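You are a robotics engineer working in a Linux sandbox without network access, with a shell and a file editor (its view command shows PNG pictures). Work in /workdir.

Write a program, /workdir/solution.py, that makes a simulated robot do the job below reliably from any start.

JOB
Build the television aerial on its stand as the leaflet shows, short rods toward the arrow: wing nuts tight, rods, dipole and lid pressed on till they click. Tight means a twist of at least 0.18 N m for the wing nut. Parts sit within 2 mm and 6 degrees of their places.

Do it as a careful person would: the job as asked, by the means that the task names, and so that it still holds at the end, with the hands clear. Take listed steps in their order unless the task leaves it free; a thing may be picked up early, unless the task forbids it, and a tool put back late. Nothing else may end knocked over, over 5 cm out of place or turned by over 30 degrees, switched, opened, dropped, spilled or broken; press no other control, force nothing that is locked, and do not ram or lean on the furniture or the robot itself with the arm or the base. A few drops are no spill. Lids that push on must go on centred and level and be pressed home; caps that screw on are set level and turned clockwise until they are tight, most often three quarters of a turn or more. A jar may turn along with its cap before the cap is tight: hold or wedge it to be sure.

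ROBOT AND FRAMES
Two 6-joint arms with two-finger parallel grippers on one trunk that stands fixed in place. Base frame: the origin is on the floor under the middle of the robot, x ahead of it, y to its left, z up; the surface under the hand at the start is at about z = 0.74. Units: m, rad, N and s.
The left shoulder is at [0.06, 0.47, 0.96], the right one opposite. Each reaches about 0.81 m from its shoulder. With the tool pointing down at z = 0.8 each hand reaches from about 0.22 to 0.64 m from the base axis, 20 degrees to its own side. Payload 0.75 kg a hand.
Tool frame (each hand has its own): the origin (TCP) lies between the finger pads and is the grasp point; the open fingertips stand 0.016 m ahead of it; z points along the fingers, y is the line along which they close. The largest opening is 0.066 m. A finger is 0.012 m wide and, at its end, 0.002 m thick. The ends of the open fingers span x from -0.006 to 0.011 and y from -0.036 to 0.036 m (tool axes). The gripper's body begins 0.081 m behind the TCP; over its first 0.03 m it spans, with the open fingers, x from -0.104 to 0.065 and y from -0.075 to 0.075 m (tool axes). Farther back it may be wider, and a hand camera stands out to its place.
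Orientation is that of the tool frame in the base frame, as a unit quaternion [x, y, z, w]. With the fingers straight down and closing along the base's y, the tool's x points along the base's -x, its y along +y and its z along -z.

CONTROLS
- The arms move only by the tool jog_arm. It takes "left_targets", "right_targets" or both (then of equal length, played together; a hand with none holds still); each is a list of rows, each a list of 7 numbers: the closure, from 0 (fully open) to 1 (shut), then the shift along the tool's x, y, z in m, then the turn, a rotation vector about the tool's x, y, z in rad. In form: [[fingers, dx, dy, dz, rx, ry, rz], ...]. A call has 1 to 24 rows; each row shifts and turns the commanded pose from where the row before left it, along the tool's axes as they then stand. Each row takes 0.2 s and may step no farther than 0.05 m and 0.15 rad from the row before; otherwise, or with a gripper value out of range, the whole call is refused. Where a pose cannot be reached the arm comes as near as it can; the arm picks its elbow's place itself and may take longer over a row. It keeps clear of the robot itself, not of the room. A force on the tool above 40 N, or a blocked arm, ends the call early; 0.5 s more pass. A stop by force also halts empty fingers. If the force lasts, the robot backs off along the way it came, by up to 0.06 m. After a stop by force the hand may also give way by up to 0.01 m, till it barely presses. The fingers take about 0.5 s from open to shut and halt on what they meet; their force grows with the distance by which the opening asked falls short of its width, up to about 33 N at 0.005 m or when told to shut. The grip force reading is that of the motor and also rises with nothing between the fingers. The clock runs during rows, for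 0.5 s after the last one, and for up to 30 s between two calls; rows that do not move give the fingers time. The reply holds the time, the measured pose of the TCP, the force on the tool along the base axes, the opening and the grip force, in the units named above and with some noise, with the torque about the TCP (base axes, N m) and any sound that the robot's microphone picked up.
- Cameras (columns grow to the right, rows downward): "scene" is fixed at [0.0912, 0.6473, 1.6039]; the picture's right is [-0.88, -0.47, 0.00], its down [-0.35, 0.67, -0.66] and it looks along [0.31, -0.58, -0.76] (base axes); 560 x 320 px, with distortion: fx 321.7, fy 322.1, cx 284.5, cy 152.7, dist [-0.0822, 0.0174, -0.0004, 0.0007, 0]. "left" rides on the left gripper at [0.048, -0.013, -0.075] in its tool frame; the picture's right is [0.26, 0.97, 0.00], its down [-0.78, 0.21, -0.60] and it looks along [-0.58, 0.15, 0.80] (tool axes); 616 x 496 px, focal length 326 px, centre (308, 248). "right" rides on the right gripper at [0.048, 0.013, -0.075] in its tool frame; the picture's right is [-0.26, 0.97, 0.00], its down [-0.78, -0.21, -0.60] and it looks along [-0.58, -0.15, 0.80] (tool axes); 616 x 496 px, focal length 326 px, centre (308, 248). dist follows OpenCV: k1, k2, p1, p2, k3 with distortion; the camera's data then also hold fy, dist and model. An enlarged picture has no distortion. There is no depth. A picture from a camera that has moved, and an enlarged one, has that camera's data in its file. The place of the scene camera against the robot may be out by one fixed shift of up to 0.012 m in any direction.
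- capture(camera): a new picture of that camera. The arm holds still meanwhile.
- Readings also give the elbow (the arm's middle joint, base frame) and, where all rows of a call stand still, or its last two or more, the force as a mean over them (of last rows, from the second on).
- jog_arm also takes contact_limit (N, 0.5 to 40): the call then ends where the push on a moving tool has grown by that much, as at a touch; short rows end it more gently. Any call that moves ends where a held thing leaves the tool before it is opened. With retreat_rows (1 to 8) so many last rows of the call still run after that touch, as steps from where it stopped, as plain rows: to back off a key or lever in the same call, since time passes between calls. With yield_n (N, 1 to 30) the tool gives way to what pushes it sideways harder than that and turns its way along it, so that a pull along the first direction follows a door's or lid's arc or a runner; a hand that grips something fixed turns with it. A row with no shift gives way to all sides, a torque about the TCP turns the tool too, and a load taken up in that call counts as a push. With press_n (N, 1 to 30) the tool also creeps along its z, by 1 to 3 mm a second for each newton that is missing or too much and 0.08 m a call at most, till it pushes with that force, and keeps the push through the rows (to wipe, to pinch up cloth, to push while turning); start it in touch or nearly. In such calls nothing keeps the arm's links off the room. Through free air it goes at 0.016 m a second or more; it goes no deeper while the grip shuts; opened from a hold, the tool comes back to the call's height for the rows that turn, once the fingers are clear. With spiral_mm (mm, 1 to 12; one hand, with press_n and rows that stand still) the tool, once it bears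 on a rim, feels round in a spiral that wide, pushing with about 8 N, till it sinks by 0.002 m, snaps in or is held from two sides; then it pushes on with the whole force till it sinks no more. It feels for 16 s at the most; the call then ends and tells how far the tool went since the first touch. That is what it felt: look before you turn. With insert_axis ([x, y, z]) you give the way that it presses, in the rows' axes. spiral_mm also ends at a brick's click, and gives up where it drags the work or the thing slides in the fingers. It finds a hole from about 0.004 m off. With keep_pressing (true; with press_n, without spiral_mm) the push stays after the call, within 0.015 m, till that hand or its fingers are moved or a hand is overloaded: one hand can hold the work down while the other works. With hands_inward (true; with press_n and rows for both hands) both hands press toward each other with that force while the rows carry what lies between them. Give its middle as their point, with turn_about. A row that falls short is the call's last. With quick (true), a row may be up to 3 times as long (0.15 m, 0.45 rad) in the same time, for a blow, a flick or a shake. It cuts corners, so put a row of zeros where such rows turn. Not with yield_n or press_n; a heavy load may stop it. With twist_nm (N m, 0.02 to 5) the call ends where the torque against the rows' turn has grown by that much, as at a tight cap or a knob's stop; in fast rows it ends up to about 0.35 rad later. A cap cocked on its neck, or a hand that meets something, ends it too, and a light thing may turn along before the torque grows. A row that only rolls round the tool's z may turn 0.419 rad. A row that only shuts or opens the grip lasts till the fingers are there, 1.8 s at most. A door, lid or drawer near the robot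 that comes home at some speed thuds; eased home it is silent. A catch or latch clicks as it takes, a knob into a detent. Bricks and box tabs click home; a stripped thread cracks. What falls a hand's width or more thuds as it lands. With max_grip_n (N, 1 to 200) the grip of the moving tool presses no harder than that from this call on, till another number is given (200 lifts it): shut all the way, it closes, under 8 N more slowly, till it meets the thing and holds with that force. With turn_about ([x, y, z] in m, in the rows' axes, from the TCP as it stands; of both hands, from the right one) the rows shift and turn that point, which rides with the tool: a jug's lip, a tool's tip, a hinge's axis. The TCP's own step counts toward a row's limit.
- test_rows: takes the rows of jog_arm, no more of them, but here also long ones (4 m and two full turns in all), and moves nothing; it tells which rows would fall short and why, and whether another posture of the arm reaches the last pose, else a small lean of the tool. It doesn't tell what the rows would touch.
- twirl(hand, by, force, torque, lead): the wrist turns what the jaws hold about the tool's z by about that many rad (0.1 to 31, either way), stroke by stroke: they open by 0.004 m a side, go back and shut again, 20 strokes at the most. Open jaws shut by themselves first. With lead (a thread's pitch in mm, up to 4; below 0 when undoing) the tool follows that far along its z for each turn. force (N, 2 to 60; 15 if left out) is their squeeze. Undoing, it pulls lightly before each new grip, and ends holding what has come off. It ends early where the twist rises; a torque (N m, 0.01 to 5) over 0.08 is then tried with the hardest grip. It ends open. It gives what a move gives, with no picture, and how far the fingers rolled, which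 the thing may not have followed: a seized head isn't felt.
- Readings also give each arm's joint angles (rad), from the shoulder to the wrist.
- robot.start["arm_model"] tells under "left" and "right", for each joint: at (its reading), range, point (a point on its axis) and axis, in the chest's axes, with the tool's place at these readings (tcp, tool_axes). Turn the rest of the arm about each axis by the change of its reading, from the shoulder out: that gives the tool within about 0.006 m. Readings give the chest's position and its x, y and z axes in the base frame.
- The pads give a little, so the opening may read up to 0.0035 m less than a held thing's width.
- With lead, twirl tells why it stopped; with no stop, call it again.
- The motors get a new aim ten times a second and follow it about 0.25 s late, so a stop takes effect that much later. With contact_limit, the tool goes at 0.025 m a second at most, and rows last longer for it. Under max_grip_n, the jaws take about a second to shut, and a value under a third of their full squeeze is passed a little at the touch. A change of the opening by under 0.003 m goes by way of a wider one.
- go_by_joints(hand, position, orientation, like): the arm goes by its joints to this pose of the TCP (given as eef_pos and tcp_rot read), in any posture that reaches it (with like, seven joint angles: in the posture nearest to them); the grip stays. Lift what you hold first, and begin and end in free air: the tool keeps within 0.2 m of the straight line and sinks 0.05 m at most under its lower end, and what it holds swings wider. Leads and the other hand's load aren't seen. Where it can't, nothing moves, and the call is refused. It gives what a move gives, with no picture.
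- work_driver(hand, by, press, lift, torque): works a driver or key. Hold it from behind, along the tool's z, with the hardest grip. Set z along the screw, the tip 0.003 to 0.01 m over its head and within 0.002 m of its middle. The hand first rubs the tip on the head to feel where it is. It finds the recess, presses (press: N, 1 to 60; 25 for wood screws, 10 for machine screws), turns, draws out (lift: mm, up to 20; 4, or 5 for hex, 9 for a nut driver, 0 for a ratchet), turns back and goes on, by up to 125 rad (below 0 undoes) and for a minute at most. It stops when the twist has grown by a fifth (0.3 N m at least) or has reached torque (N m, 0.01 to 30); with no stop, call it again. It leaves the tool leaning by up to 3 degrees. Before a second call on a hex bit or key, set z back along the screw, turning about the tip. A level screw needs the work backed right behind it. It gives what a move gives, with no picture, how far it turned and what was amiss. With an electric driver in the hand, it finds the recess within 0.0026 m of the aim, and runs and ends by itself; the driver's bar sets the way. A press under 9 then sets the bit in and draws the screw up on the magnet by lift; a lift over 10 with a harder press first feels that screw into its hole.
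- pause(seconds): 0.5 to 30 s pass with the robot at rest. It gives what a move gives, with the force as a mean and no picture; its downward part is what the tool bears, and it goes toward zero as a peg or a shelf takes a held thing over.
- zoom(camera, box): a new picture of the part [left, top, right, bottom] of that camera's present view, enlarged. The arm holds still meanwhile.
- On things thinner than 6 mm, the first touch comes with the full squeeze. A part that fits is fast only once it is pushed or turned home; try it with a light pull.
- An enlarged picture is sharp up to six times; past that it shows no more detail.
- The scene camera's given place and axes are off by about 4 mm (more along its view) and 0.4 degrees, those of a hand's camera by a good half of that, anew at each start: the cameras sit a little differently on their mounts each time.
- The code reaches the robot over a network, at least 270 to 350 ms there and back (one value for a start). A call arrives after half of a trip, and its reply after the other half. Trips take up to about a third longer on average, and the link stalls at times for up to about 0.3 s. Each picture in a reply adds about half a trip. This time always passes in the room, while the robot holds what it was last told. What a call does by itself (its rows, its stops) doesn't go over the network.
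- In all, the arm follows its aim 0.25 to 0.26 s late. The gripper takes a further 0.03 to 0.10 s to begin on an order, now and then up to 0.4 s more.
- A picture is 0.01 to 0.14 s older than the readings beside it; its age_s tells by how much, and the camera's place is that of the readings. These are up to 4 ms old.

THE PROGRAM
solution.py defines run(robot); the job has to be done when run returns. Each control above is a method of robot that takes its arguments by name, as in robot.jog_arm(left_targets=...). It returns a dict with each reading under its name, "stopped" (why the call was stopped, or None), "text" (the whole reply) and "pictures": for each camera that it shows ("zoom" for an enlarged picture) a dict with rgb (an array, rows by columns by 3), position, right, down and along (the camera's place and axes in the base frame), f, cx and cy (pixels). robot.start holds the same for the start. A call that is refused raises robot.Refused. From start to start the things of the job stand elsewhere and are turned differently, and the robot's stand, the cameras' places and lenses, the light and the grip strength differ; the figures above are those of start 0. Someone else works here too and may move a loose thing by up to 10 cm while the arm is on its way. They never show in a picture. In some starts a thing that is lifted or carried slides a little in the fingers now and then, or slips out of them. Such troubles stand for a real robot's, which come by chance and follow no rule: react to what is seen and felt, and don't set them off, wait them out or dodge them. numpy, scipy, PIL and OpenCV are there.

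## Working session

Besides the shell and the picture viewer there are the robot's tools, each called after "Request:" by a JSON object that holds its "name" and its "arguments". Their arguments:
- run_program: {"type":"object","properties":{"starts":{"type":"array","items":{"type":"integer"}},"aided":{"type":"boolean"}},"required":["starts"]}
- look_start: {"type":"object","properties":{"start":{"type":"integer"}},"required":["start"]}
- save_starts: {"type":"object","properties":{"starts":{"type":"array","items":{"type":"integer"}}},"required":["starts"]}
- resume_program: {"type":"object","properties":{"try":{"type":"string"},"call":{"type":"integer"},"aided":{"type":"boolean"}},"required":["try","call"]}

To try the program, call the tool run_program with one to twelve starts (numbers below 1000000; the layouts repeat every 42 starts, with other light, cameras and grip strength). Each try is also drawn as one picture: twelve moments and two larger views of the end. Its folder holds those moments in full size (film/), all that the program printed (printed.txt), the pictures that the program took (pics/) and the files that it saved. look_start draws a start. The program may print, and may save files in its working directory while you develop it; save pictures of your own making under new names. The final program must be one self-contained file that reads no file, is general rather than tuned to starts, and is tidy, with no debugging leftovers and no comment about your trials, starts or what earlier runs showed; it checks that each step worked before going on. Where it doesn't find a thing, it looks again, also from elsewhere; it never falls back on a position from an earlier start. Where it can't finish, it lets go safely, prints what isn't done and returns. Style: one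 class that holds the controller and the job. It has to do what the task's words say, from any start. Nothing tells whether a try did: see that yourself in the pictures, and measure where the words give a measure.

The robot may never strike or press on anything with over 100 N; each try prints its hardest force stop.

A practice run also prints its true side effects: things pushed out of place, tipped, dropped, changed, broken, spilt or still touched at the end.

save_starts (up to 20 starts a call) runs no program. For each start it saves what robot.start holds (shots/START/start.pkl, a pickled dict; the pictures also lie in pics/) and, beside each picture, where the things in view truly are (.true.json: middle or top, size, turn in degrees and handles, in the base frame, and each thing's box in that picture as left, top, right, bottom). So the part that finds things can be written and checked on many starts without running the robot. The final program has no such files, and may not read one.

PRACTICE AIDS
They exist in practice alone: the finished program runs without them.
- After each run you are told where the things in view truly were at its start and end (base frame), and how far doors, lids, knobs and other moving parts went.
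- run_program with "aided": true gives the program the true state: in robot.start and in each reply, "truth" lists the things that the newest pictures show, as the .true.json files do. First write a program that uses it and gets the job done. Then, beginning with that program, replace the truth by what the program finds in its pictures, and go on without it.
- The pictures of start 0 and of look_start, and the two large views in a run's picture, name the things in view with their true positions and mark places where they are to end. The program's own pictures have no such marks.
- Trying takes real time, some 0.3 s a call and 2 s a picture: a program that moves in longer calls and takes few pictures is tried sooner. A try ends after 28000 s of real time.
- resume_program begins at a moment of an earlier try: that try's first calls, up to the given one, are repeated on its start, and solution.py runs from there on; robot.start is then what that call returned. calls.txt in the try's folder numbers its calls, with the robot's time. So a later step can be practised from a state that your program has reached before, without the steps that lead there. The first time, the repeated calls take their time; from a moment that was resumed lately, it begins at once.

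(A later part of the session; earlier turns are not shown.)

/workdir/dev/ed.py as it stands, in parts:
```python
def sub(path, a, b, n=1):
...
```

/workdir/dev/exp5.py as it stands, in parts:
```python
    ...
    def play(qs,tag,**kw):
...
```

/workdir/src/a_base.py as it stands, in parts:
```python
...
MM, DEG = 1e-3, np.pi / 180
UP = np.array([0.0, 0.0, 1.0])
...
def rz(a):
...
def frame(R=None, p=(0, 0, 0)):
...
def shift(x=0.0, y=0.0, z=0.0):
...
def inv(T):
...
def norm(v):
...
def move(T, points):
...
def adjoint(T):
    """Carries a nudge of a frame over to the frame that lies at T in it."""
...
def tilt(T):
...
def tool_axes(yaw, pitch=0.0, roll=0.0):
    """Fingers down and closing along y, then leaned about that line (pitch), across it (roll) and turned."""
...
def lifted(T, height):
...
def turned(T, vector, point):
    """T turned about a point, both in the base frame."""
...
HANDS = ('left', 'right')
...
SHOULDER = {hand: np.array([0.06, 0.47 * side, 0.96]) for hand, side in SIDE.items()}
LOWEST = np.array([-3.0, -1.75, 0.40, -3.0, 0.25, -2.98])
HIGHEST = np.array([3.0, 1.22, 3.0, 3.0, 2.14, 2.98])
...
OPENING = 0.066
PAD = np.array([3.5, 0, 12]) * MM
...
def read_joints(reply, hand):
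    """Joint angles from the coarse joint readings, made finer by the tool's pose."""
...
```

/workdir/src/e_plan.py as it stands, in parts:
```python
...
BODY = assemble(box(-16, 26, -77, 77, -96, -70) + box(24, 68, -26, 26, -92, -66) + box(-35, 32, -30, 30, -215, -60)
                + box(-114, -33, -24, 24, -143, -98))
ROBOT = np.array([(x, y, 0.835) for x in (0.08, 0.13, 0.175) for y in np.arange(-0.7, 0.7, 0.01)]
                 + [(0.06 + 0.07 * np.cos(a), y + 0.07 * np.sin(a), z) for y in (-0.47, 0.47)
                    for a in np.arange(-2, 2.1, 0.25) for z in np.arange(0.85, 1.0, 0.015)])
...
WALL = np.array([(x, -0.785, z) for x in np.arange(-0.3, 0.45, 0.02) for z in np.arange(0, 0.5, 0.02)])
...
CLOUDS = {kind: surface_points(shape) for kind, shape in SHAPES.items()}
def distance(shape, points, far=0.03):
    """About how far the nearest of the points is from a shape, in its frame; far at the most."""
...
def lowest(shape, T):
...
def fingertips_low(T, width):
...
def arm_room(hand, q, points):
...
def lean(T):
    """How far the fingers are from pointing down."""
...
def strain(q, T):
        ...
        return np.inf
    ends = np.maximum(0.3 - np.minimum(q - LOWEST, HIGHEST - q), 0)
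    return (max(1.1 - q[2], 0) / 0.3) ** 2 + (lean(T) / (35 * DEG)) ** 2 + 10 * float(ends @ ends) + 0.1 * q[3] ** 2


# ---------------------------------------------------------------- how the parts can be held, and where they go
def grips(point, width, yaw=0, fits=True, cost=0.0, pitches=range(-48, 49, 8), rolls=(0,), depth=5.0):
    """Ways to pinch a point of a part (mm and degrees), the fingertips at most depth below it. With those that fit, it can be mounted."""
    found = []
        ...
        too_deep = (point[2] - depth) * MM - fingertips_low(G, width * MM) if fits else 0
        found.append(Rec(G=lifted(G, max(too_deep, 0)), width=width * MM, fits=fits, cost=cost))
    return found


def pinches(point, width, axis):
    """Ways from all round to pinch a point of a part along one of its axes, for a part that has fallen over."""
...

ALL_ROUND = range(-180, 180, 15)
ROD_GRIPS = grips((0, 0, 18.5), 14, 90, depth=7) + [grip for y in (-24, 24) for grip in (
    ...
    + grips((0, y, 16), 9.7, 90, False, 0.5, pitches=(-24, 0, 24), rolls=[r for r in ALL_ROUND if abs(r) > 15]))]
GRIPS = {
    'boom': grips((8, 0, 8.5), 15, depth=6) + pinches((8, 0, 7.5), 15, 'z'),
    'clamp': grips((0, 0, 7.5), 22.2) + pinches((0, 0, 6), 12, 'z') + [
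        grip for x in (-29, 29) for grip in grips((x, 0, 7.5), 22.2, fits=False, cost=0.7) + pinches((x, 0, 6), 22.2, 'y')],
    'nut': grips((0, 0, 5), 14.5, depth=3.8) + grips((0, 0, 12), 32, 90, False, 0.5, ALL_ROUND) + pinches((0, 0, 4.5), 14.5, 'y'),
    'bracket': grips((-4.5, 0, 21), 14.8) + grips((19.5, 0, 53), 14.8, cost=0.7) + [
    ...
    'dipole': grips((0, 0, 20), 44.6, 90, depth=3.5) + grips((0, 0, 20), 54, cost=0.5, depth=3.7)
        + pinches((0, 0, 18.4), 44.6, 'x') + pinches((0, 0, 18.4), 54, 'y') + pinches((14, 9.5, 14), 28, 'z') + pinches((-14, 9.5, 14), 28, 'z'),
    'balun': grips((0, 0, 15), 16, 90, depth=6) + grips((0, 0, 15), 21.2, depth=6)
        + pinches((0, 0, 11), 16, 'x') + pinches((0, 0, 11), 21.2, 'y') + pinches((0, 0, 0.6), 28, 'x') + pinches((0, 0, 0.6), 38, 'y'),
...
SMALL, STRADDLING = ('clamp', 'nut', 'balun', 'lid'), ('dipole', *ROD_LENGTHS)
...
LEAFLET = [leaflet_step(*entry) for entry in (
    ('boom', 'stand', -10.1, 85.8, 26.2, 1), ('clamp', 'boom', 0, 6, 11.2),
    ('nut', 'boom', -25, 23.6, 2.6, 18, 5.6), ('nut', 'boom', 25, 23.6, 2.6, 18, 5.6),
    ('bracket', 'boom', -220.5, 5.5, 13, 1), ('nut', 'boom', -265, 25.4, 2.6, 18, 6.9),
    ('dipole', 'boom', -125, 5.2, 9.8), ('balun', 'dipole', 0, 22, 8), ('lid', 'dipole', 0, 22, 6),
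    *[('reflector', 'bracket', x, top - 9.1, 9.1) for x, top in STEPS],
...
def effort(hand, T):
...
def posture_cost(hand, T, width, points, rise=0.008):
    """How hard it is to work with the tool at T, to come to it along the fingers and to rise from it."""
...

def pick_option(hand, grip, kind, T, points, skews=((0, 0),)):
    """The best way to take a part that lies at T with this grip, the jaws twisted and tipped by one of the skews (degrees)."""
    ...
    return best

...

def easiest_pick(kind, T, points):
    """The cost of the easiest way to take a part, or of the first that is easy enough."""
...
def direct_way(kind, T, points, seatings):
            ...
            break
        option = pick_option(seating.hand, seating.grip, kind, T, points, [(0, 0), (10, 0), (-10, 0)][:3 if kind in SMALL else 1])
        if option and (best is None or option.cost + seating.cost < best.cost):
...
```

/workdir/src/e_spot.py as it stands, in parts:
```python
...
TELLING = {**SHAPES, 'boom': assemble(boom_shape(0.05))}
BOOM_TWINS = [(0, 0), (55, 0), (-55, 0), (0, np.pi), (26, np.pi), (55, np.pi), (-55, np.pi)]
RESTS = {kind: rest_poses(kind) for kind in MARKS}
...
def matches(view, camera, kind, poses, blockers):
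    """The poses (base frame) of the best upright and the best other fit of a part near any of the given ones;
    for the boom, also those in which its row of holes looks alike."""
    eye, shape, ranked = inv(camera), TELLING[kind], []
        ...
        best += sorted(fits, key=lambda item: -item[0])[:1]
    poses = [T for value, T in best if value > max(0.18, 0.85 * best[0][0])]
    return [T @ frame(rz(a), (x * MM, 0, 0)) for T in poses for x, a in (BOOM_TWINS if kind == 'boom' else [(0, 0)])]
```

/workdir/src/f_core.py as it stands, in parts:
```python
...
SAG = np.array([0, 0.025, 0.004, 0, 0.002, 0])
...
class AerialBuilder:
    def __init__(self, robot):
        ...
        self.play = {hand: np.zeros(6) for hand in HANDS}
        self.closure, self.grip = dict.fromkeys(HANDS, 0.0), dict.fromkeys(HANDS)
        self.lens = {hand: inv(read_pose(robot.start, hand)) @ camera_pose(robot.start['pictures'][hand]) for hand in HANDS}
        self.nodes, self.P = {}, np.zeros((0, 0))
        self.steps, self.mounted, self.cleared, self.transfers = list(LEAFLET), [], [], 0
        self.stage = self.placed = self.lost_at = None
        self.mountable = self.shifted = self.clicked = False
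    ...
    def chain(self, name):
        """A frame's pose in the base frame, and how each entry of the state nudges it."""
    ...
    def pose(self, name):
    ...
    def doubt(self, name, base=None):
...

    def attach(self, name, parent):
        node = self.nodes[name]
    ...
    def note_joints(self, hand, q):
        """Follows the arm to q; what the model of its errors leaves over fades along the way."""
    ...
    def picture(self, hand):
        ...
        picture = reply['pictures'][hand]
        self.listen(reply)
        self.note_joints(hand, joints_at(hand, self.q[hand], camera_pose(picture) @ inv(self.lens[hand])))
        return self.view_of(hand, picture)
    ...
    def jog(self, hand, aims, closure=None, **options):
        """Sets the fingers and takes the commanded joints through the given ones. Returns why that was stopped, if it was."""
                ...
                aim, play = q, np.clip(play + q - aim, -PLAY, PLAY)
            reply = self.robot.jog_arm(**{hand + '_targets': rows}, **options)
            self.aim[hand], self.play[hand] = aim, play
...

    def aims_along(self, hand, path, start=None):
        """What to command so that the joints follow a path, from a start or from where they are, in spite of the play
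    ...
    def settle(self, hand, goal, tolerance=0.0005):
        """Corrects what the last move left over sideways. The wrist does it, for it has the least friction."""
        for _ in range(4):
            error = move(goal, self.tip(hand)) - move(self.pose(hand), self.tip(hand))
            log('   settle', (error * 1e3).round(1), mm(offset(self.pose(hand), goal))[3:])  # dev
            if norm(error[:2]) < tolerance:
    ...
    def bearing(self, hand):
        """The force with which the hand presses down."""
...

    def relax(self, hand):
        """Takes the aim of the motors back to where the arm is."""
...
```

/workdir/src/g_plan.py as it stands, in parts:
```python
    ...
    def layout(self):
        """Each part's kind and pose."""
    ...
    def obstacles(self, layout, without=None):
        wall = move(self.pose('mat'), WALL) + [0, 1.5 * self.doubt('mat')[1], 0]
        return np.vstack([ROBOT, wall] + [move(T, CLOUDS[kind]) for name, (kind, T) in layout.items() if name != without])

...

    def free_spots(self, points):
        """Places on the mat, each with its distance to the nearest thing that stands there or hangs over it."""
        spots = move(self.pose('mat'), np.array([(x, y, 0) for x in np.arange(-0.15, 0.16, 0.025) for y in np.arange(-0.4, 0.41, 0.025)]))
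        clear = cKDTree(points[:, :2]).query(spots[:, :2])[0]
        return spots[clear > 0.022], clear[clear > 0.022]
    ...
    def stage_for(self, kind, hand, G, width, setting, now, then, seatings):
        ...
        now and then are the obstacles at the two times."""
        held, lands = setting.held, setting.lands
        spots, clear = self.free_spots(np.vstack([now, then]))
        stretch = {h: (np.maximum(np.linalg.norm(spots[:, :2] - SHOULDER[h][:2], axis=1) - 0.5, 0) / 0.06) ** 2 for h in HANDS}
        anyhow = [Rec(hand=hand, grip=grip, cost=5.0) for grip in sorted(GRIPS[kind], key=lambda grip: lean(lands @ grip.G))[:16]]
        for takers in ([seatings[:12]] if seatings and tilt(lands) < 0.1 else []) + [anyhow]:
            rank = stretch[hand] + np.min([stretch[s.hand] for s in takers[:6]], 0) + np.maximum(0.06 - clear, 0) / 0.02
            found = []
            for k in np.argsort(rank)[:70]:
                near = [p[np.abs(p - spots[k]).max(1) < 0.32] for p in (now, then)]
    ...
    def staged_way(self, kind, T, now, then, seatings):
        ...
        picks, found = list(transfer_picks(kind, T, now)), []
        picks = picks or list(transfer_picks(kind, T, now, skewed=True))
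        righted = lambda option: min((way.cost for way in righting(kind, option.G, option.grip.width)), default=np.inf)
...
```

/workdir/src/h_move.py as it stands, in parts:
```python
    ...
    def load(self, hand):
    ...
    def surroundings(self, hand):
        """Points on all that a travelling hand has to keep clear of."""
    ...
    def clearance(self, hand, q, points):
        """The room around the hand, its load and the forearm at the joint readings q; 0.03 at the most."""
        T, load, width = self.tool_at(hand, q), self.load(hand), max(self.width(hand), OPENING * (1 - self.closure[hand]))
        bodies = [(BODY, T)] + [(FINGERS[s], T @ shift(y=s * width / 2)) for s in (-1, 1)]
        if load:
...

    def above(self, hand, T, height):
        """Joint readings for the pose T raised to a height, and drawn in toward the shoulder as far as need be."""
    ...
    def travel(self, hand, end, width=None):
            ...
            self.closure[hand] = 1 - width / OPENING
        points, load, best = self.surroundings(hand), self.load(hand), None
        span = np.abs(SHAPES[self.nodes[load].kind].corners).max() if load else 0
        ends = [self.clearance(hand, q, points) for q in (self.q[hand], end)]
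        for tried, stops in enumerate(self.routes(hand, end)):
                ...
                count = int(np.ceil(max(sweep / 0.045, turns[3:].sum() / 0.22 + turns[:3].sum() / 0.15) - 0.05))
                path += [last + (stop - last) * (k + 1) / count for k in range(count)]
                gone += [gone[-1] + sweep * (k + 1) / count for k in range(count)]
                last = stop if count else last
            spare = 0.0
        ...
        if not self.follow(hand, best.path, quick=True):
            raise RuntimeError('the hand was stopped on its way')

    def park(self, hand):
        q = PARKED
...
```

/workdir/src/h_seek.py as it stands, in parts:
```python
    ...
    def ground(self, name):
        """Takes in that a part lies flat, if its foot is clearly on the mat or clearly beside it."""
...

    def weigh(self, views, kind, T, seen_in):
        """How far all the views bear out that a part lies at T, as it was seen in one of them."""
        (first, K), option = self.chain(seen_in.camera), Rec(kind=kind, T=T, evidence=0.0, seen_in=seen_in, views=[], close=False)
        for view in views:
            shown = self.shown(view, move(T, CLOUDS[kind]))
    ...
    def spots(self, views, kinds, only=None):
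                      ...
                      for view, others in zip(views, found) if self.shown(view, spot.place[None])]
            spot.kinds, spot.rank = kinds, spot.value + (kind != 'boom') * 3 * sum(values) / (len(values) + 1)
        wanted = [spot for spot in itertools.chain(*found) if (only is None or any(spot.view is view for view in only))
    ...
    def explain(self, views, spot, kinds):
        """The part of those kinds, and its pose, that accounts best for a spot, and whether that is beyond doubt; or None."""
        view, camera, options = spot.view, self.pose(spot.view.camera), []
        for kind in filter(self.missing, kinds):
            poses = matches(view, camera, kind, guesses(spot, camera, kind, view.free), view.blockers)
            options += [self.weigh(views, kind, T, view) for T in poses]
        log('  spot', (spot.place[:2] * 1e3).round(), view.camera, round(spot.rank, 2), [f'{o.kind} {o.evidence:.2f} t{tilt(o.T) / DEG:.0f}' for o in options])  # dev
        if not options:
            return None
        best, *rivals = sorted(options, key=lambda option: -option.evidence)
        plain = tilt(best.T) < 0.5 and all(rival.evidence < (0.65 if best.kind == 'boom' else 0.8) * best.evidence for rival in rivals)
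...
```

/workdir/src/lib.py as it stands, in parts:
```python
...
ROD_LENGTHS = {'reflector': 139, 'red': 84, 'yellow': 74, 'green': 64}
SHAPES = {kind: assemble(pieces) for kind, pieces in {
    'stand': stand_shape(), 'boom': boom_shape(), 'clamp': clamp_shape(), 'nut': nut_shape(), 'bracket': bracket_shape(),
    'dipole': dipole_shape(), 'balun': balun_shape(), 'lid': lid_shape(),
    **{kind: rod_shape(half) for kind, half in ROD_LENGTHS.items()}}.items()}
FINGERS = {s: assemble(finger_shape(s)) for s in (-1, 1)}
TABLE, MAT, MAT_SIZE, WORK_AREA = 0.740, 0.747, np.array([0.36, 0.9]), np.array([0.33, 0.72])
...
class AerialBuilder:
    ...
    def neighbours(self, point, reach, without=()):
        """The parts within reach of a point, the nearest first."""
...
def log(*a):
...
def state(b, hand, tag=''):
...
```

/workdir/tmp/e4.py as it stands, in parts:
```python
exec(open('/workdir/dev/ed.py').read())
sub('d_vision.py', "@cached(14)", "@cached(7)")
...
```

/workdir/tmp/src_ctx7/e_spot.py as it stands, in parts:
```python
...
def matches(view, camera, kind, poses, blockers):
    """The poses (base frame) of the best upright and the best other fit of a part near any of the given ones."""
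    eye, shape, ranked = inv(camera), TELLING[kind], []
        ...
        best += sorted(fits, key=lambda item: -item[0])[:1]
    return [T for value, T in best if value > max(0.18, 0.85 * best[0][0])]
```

```bash
cd /workdir; cp -r src tmp/src_ctx11; cat > tmp/e1.py <<'E'
exec(open('/workdir/dev/ed.py').read())
f='/workdir/src/f_core.py'
sub(f,"""        self.closure, self.grip = dict""","""        self.lead = dict.fromkeys(HANDS, (-SAG, np.zeros(6)))
        self.closure, self.grip = dict""")
sub(f,"""        self.steps, self.mounted, self.cleared, self.transfers = list(LEAFLET), [], [], 0
""","""        self.steps, self.mounted, self.cleared, self.refuted, self.suspects = list(LEAFLET), [], [], [], []
        self.transfers = self.latched = 0
""")
sub(f,"""    def attach(self, name, parent):""","""    def swivel(self, hand, angle):
        \"\"\"Takes in that the held part may have turned between the pads by about that angle.\"\"\"
        node = self.nodes[self.load(hand)]
        way = adjoint(shift(*-PAD) @ node.T)[:, 4] * angle
        self.P[node.at, node.at] += np.outer(way, way)

    def attach(self, name, parent):""")
sub(f,"self.listen(reply)\n        self.note_joints(hand, joints_at","self.listen(hand, reply)\n        self.note_joints(hand, joints_at")
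between(f,"            reply = self.robot.jog_arm(**{hand + '_targets': rows}, **options)","    def aims_along(",'''            self.note_reply(hand, self.robot.jog_arm(**{hand + '_targets': rows}, **options))
            self.aim[hand], self.play[hand] = aim, play
            stopped = self.check_progress(hand)
            if stopped:
                return stopped
        return None

    def note_reply(self, moved, reply):
        """Takes in the readings after a hand has moved."""
        self.reply = reply
        for hand in HANDS:
            q = read_joints(reply, hand)
            if hand == moved or norm(q - self.q[hand]) > 0.003:
                self.note_joints(hand, q)
        self.listen(moved, reply)

    def check_progress(self, hand):
        """Why a move was stopped, if it was. An arm that lags is given time to catch up."""
        stopped, lagging = self.reply['stopped'], lambda: np.abs(self.q[hand] - self.aim[hand])[:5].max() > 0.08
        if stopped and 'now the measured one' in stopped:
            self.aim[hand], self.lead[hand] = self.q[hand].copy(), (-SAG, np.zeros(6))
        elif lagging():
            self.note_reply(hand, self.robot.pause(seconds=1))
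            if lagging():
                log('   RESYNC', hand, (self.q[hand] - self.aim[hand]).round(3))  # dev
                self.aim[hand], self.lead[hand] = self.q[hand] - SAG, (-SAG, np.zeros(6))
                return stopped or 'the arm has not followed'
        return stopped

    def listen(self, hand, reply):
        """Counts the parts that click on and pop off. A lid holds faster than the dipole under it."""
        for sound in re.findall('snap|click|pop', reply['text'].partition('heard')[2].partition('\\n')[0]):
            self.latched += -1 if sound == 'pop' else 1
            self.clicked = sound != 'pop' or (self.clicked and self.step().kind == 'lid')
            if sound == 'pop':
                self.suspects = self.neighbours(move(self.pose(hand), PAD), 1.0)

    def step(self):
        return self.steps[min(len(self.mounted), len(self.steps) - 1)]

    def unlatched(self, more=0):
        """How many of the mounted parts, with so many more, lack their click."""
        return sum(step.clicks for step in self.steps[:len(self.mounted) + more]) - self.latched

''')
sub(f,"""        for _ in range(4):
            error = move(goal, self.tip(hand))""","""        for _ in range(4):
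            self.note_lead(hand)
            error = move(goal, self.tip(hand))""")
s=open(f).read(); s=s[:s.index("    def relax(self, hand):")]+'''    def note_lead(self, hand):
        """Notes how far the aim of the motors lies from the joints while the hand touches nothing."""
        self.lead[hand] = self.aim[hand] - self.q[hand] - 0.7 * self.play[hand], 0.3 * self.play[hand]

    def relax(self, hand):
        """Takes the aim of the motors back to where they only carry the arm."""
        for _ in range(2):
            aim = self.q[hand] + self.lead[hand][0]
            self.jog(hand, [(self.aim[hand] + aim) / 2, aim])
            self.play[hand] = self.lead[hand][1]
            state(self, hand, '   relaxed')  # dev
            if abs(self.bearing(hand)) < 6:
                return
'''
open(f,'w').write(s)

f='/workdir/src/h_move.py'
between(f,"        bodies = [(BODY, T)] + [(FINGERS[s]","    def above(",'''        bodies = [(BODY, T, 1)] + [(FINGERS[s], T @ shift(y=s * width / 2), 1) for s in (-1, 1)]
        if load:
            bodies.append((SHAPES[self.nodes[load].kind], T @ self.nodes[load].T, 0.9 + self.span(hand) / 0.25))
        rooms = [arm_room(hand, q, points), 0.03]
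        for shape, U, need in bodies:
            corners, far = move(U, shape.corners), 0.03 * need
            near = points[((points > corners.min(0) - far) & (points < corners.max(0) + far)).all(1)]
            rooms += [distance(shape, move(inv(U), near), far) / need, (corners[:, 2].min() - TABLE) / need]
        return min(rooms)

    def span(self, hand):
        """How far the load stands out."""
        return np.abs(SHAPES[self.nodes[self.load(hand)].kind].corners).max() if self.load(hand) else 0

''')
sub(f,'''"""The room around the hand, its load and the forearm at the joint readings q; 0.03 at the most."""''','''"""The room around the hand, the forearm and the load, which needs more the longer it is, at the joint readings q; 0.03 at the most."""''')
sub(f,"""        points, load, best = self.surroundings(hand), self.load(hand), None
        span = np.abs(SHAPES[self.nodes[load].kind].corners).max() if load else 0
""","""        points, span, best = self.surroundings(hand), self.span(hand), None
""")
sub(f,"""                path += [last + (stop - last) * (k + 1) / count for k in range(count)]
                gone += [gone[-1] + sweep * (k + 1) / count for k in range(count)]
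""","""                shares = np.linspace(0, 1, count + 1)[0 if path and count else 1:]
                path += [last + (stop - last) * share for share in shares]
                gone += [gone[-1] + sweep * share for share in shares]
""")
sub(f,"""            raise RuntimeError('the hand was stopped on its way')
""","""            raise RuntimeError('the hand was stopped on its way')
        self.note_lead(hand)
""")

f='/workdir/src/e_plan.py'
sub(f,"""    ends = np.maximum(0.3 - np.minimum(q - LOWEST, HIGHEST - q), 0)
    return (max(1.1 - q[2], 0) / 0.3) ** 2 + (lean(T) / (35 * DEG)) ** 2 + 10 * float(ends @ ends) + 0.1 * q[3] ** 2""",
"""    ends = np.maximum(0.3 - np.minimum(q - LOWEST, HIGHEST - q), 0)
    return (max(1.1 - q[2], 0) / 0.3) ** 2 + (lean(T) / (35 * DEG)) ** 2 + 10 * float(ends @ ends) + 80 * ends[5] ** 2 + 0.1 * q[3] ** 2""")
sub(f,"rolls=(0,), depth=5.0):\n    \"\"\"Ways to pinch a point of a part (mm and degrees), the fingertips at most depth below it. With those that fit, it can be mounted.\"\"\"",
"rolls=(0,), depth=5.0, spare=5.0):\n    \"\"\"Ways to pinch a point of a part (mm and degrees), the fingertips at most depth below it.\n\n    With those that fit it can be mounted, even if the fingertips are some spare mm deeper.\"\"\"")
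sub(f,"width=width * MM, fits=fits, cost=cost))","width=width * MM, fits=fits, cost=cost, spare=spare * MM))")
between(f,"ALL_ROUND = range","GRIPS = {",'''def taps(top):
    """Ways to set the shut fingertips on the middle of a part that is so many mm high."""
    found = []
    for yaw, pitch in itertools.product(range(0, 360, 30), range(-45, 46, 15)):
        R = tool_axes(yaw * DEG, pitch * DEG, 0)
        corners = np.vstack([FINGERS[s].corners for s in (-1, 1)]) @ R.T
        found.append(frame(R, top * MM * UP - corners[corners[:, 2] < corners[:, 2].min() + 0.001].mean(0)))
    return found


ALL_ROUND = range(-180, 180, 15)
TAPS = {'lid': taps(26), **dict.fromkeys(ROD_LENGTHS, taps(24))}
ROD_GRIPS = grips((0, 0, 18.5), 14, 90, depth=7, spare=2.5) + [grip for s in (-1, 1) for grip in (
    grips((0, 24 * s, 16), 9.7, 90, cost=2.5, pitches=range(-32, 33, 16), rolls=(-15, 0, 15), depth=8)
    + grips((0, 24 * s, 16), 9.7, 90, False, 0.5, pitches=(-24, 0, 24), rolls=[r for r in ALL_ROUND if abs(r) > 15])
    + grips((0, 52 * s, 16), 9.7, 90, False, 2.5, pitches=range(-48, 49, 24), rolls=(-30, 0, 30, -90, 90, 180)))]
''')
sub(f,"for x in (-29, 29) for grip","for x in (-23, 23) for grip")
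sub(f,"""    'nut': grips((0, 0, 5), 14.5, depth=3.8) + grips((0, 0, 12), 32, 90, False, 0.5, ALL_ROUND) + pinches((0, 0, 4.5), 14.5, 'y'),""",
"""    'nut': grips((0, 0, 5), 14.5, depth=3.8) + grips((0, 0, 12), 31.5, 90, False, 0.5, ALL_ROUND) + pinches((0, 0, 4.5), 14.5, 'y')
        + [grip for y in (-7, 7) for grip in grips((0, y, 4.5), 9, 0, False, 3.0, ALL_ROUND, (90,))],""")
sub(f,""" + pinches((-14, 9.5, 14), 28, 'z'),""",""" + pinches((-14, 9.5, 14), 28, 'z')
        + [grip for y in (-60, 60) for grip in grips((0, y, 17), 38.6, 90, False, 2.0, ALL_ROUND)],""")
sub(f,"('balun', 'dipole', 0, 22, 8)","('balun', 'dipole', 0, 23, 5)")
between(f,"def pick_option(","def easiest_pick(",'''def skews(kind, grip, bold=False):
    """By how much (degrees) the jaws may be twisted and tipped against a grip. Small parts turn into line, and a nut's hub is round."""
    if kind == 'nut':
        return [(twist, 0) for twist in (0, 14, -14, 28, -28, 42, -42)[:7 if grip.fits or bold else 3]]
    if bold:
        return list(itertools.product((0, 12, -12, 24, -24, 36, -36, 48, -48), (0, 8, -8, 16, -16, 24, -24)))[1:]
    return [(0, 0), (10, 0), (-10, 0)][:3 if kind in SMALL else 1]


def pick_option(hand, grip, kind, T, points, bold=False):
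    """The best way to take a part that lies at T with this grip.

    A nut that lies on its side is taken with level jaws, and by its wings with the fingertips on the ground."""
    rolled_over = kind == 'nut' and abs(T[2, 1]) > 0.7
    plain, best = T @ frame(rz(-math.atan(T[2, 0] / T[2, 1]) if rolled_over else 0)) @ grip.G, None
    if lean(plain) > 53 * DEG or norm(plain[:2, 3] - SHOULDER[hand][:2]) > 0.76 or (rolled_over and abs(plain[2, 1]) > 0.5):
        return None
    floor, own, pad = max(lowest(SHAPES[kind], T), TABLE), move(T, CLOUDS[kind]), move(plain, PAD)
    groping = rolled_over and grip.width > 0.03
    for twist, tip in skews(kind, grip, bold):
        cost = grip.cost + abs(twist) / (35 if kind == 'nut' and grip.fits else 12) + abs(tip) / 6
        tool = turned(turned(plain, tip * DEG * np.cross(plain[:3, 1], UP), pad), twist * DEG * UP, pad) if twist or tip else plain
        if cost + effort(hand, tool) >= (best.cost if best else np.inf):
            continue
        p = move(inv(tool), own)
        between = np.abs(p[(np.abs(p[:, 0] - PAD[0]) < 0.007) & (np.abs(p[:, 2] - 0.008) < 0.008), 1])
        width = max(grip.width, 2 * between.max(initial=0)) if twist or tip else grip.width
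        for gap, more in ((0.007, 0), (0.011, 0.2), (0.004, 0.8)):
            opening = min(width + 2 * gap, OPENING)
            higher = max(floor + 0.0012 - fingertips_low(tool, opening), -0.005 if groping else 0)
            if higher < (0.004 if tip else 0.003):
                total = cost + more + posture_cost(hand, lifted(tool, higher), opening, np.vstack([points, own]))
                if total < (best.cost if best else np.inf):
                    best = Rec(cost=total, hand=hand, grip=grip, G=inv(T) @ lifted(tool, higher), opening=opening,
                               skew=(twist, tip), groping=groping, stage=None)
                    break
    return best


def transfer_picks(kind, T, points, bold=False):
    """All the ways to take a part that lies at T; the bold ones meet a small part at a slant."""
    if kind in SMALL or not bold:
        for grip in sorted(GRIPS[kind], key=lambda grip: lean(T @ grip.G)):
            yield from filter(None, (pick_option(hand, grip, kind, T, points, bold) for hand in HANDS))


def pressing_way(kind, T, points):
    """The best way to press home a part that sits at T: with the shut fingertips, or in the grip where it has no free top."""
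    if kind in TAPS:
        ways = [Rec(cost=posture_cost(hand, T @ G, 0, points), hand=hand, G=G, opening=0) for hand in HANDS for G in TAPS[kind]]
    else:
        ways = [pick_option(hand, grip, kind, T, points) for hand in HANDS for grip in GRIPS[kind] if grip.fits]
    return min((way for way in ways if way and way.cost < np.inf), key=lambda way: way.cost, default=None)


''')
sub(f,"kind, T, points, [(0, 0), (10, 0), (-10, 0)][:3 if kind in SMALL else 1])","kind, T, points)")

f='/workdir/src/g_plan.py'
sub(f,"""        wall = move(self.pose('mat'), WALL) + [0, 1.5 * self.doubt('mat')[1], 0]
        return np.vstack([ROBOT, wall] + [move(T, CLOUDS[kind]) for name, (kind, T) in layout.items() if name != without])""",
"""        \"\"\"Points on the robot, the wall and the parts of a layout, without one of them and what is mounted on that.\"\"\"
        wall = move(self.pose('mat'), WALL) + [0, 1.5 * self.doubt('mat')[1], 0]
        gone = [name for name, node in self.nodes.items() if without and without in (name, node.parent)]
        return np.vstack([ROBOT, wall] + [move(T, CLOUDS[kind]) for name, (kind, T) in layout.items() if name not in gone])""")
sub(f,"transfer_picks(kind, T, now, skewed=True)","transfer_picks(kind, T, now, bold=True)")
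between(f,"        held, lands = setting.held, setting.lands","            rank = stretch",'''        held, lands = setting.held, setting.lands
        spots, clear = self.free_spots(np.vstack([now, then]), 0.1 if tilt(inv(held) @ lands) > 0.05 else 0.15)
        stretch = {h: (np.maximum(np.linalg.norm(spots[:, :2] - SHOULDER[h][:2], axis=1) - 0.5, 0) / 0.06) ** 2 for h in HANDS}
        handy = [grip for grip in sorted(GRIPS[kind], key=lambda grip: lean(lands @ grip.G)) if lean(lands @ grip.G) < 53 * DEG]
        righters = [Rec(hand=h, grip=grip, cost=2.0) for grip in handy if lean(grip.G) < 48.5 * DEG for h in HANDS]
        anyhow = [Rec(hand=hand, grip=grip, cost=5.0 if tilt(lands) < 0.1 else 15.0) for grip in handy[:16]]
        for takers in filter(None, ((seatings if tilt(lands) < 0.1 else righters)[:12], anyhow)):
''')
between(f,"    def free_spots(","        clear = cKDTree",'''    def free_spots(self, points, depth):
        """Places on the mat within depth of its middle line, each with its distance to the nearest thing that stands or hangs there."""
        spots = move(self.pose('mat'), np.array([(x, y, 0) for x in np.arange(-depth, depth + 0.01, 0.025) for y in np.arange(-0.4, 0.41, 0.025)]))
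''')

f='/workdir/src/e_spot.py'
sub(f,"BOOM_TWINS = [(0, 0), (55, 0), (-55, 0), (0, np.pi), (26, np.pi), (55, np.pi), (-55, np.pi)]",
"BOOM_TWINS = [frame(rz(a), (x * MM, 0, 0)) for x, a in ((55, 0), (-55, 0), (0, np.pi), (26, np.pi), (55, np.pi), (-55, np.pi))]\nLABEL, LABEL_SIZE = np.array([-0.161, 0.405]), np.array([0.036, 0.09])")
sub(f,''' of a part near any of the given ones;
    for the boom, also those in which its row of holes looks alike."""''',''' of a part near any of the given ones."""''')
sub(f,"""    poses = [T for value, T in best if value > max(0.18, 0.85 * best[0][0])]
    return [T @ frame(rz(a), (x * MM, 0, 0)) for T in poses for x, a in (BOOM_TWINS if kind == 'boom' else [(0, 0)])]""",
"""    return [T for value, T in best if value > max(0.18, 0.85 * best[0][0])]""")
f='/workdir/src/h_seek.py'
sub(f,"""            options += [self.weigh(views, kind, T, view) for T in poses]
""","""            options += [self.weigh(views, kind, T, view) for T in poses]
        for _ in range(4 if options and 'boom' in kinds else 0):
            twins = [max(options, key=lambda option: option.evidence).T @ twin for twin in BOOM_TWINS]
            options += [self.weigh(views, 'boom', T, view) for T in twins if all(norm((T - o.T) @ [0.1, 0, 0, 1]) > 0.012 for o in options)]
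""")
sub(f,'''and whether that is beyond doubt; or None."""''','''and whether that is beyond doubt; or None.

        The boom's row of holes looks alike in several poses, so those next to the best are weighed too."""''')
sub(f,"""option = self.chain(seen_in.camera), Rec(kind=kind, T=T, evidence=0.0, seen_in=seen_in, views=[], close=False)
""","""option = self.chain(seen_in.camera), Rec(kind=kind, T=T, seen_in=seen_in, views=[], close=False)
        option.evidence = -self.distrust(kind, T[:3, 3])
""")
sub(f,"""    def weigh(self""","""    def distrust(self, kind, place):
        \"\"\"How much more it takes to believe in a part at a place: where one was not borne out before, or where print looks like a nut.\"\"\"
        printed = kind == 'nut' and (np.abs(move(inv(self.pose('mat')), place)[:2] - LABEL) < LABEL_SIZE / 2).all()
        return 0.3 * printed + 0.08 * sum(other == kind and norm((place - there)[:2]) < 0.025 for other, there in self.refuted)

    def weigh(self""")
sub(f,"spot.value + (kind != 'boom') * 3 * sum(values) / (len(values) + 1)","spot.value + (kind != 'boom') * 3 * sum(values) / (len(values) + 1) - 3 * self.distrust(kind, spot.place)")
E
python3 tmp/e1.py; grep -n "def turned" -A4 src/a_base.py; grep -n "def tool_axes" -A4 src/*.py | head -6; grep -n "^PAD\|^OPENING\|PAD," src/a_base.py src/b_prim.py | head -3
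```

```text
127:def turned(T, vector, point):
128-    """T turned about a point, both in the base frame."""
129-    R = turn(vector)
130-    return frame(R, point - R @ point) @ T
131-
src/a_base.py:114:def tool_axes(yaw, pitch=0.0, roll=0.0):
src/a_base.py-115-    """Fingers down and closing along y, then leaned about that line (pitch), across it (roll) and turned."""
src/a_base.py-116-    return rz(yaw) @ rx(roll) @ ry(-pitch) @ DOWN
src/a_base.py-117-
src/a_base.py-118-
--
src/a_base.py:143:OPENING = 0.066
src/a_base.py:144:PAD = np.array([3.5, 0, 12]) * MM
```

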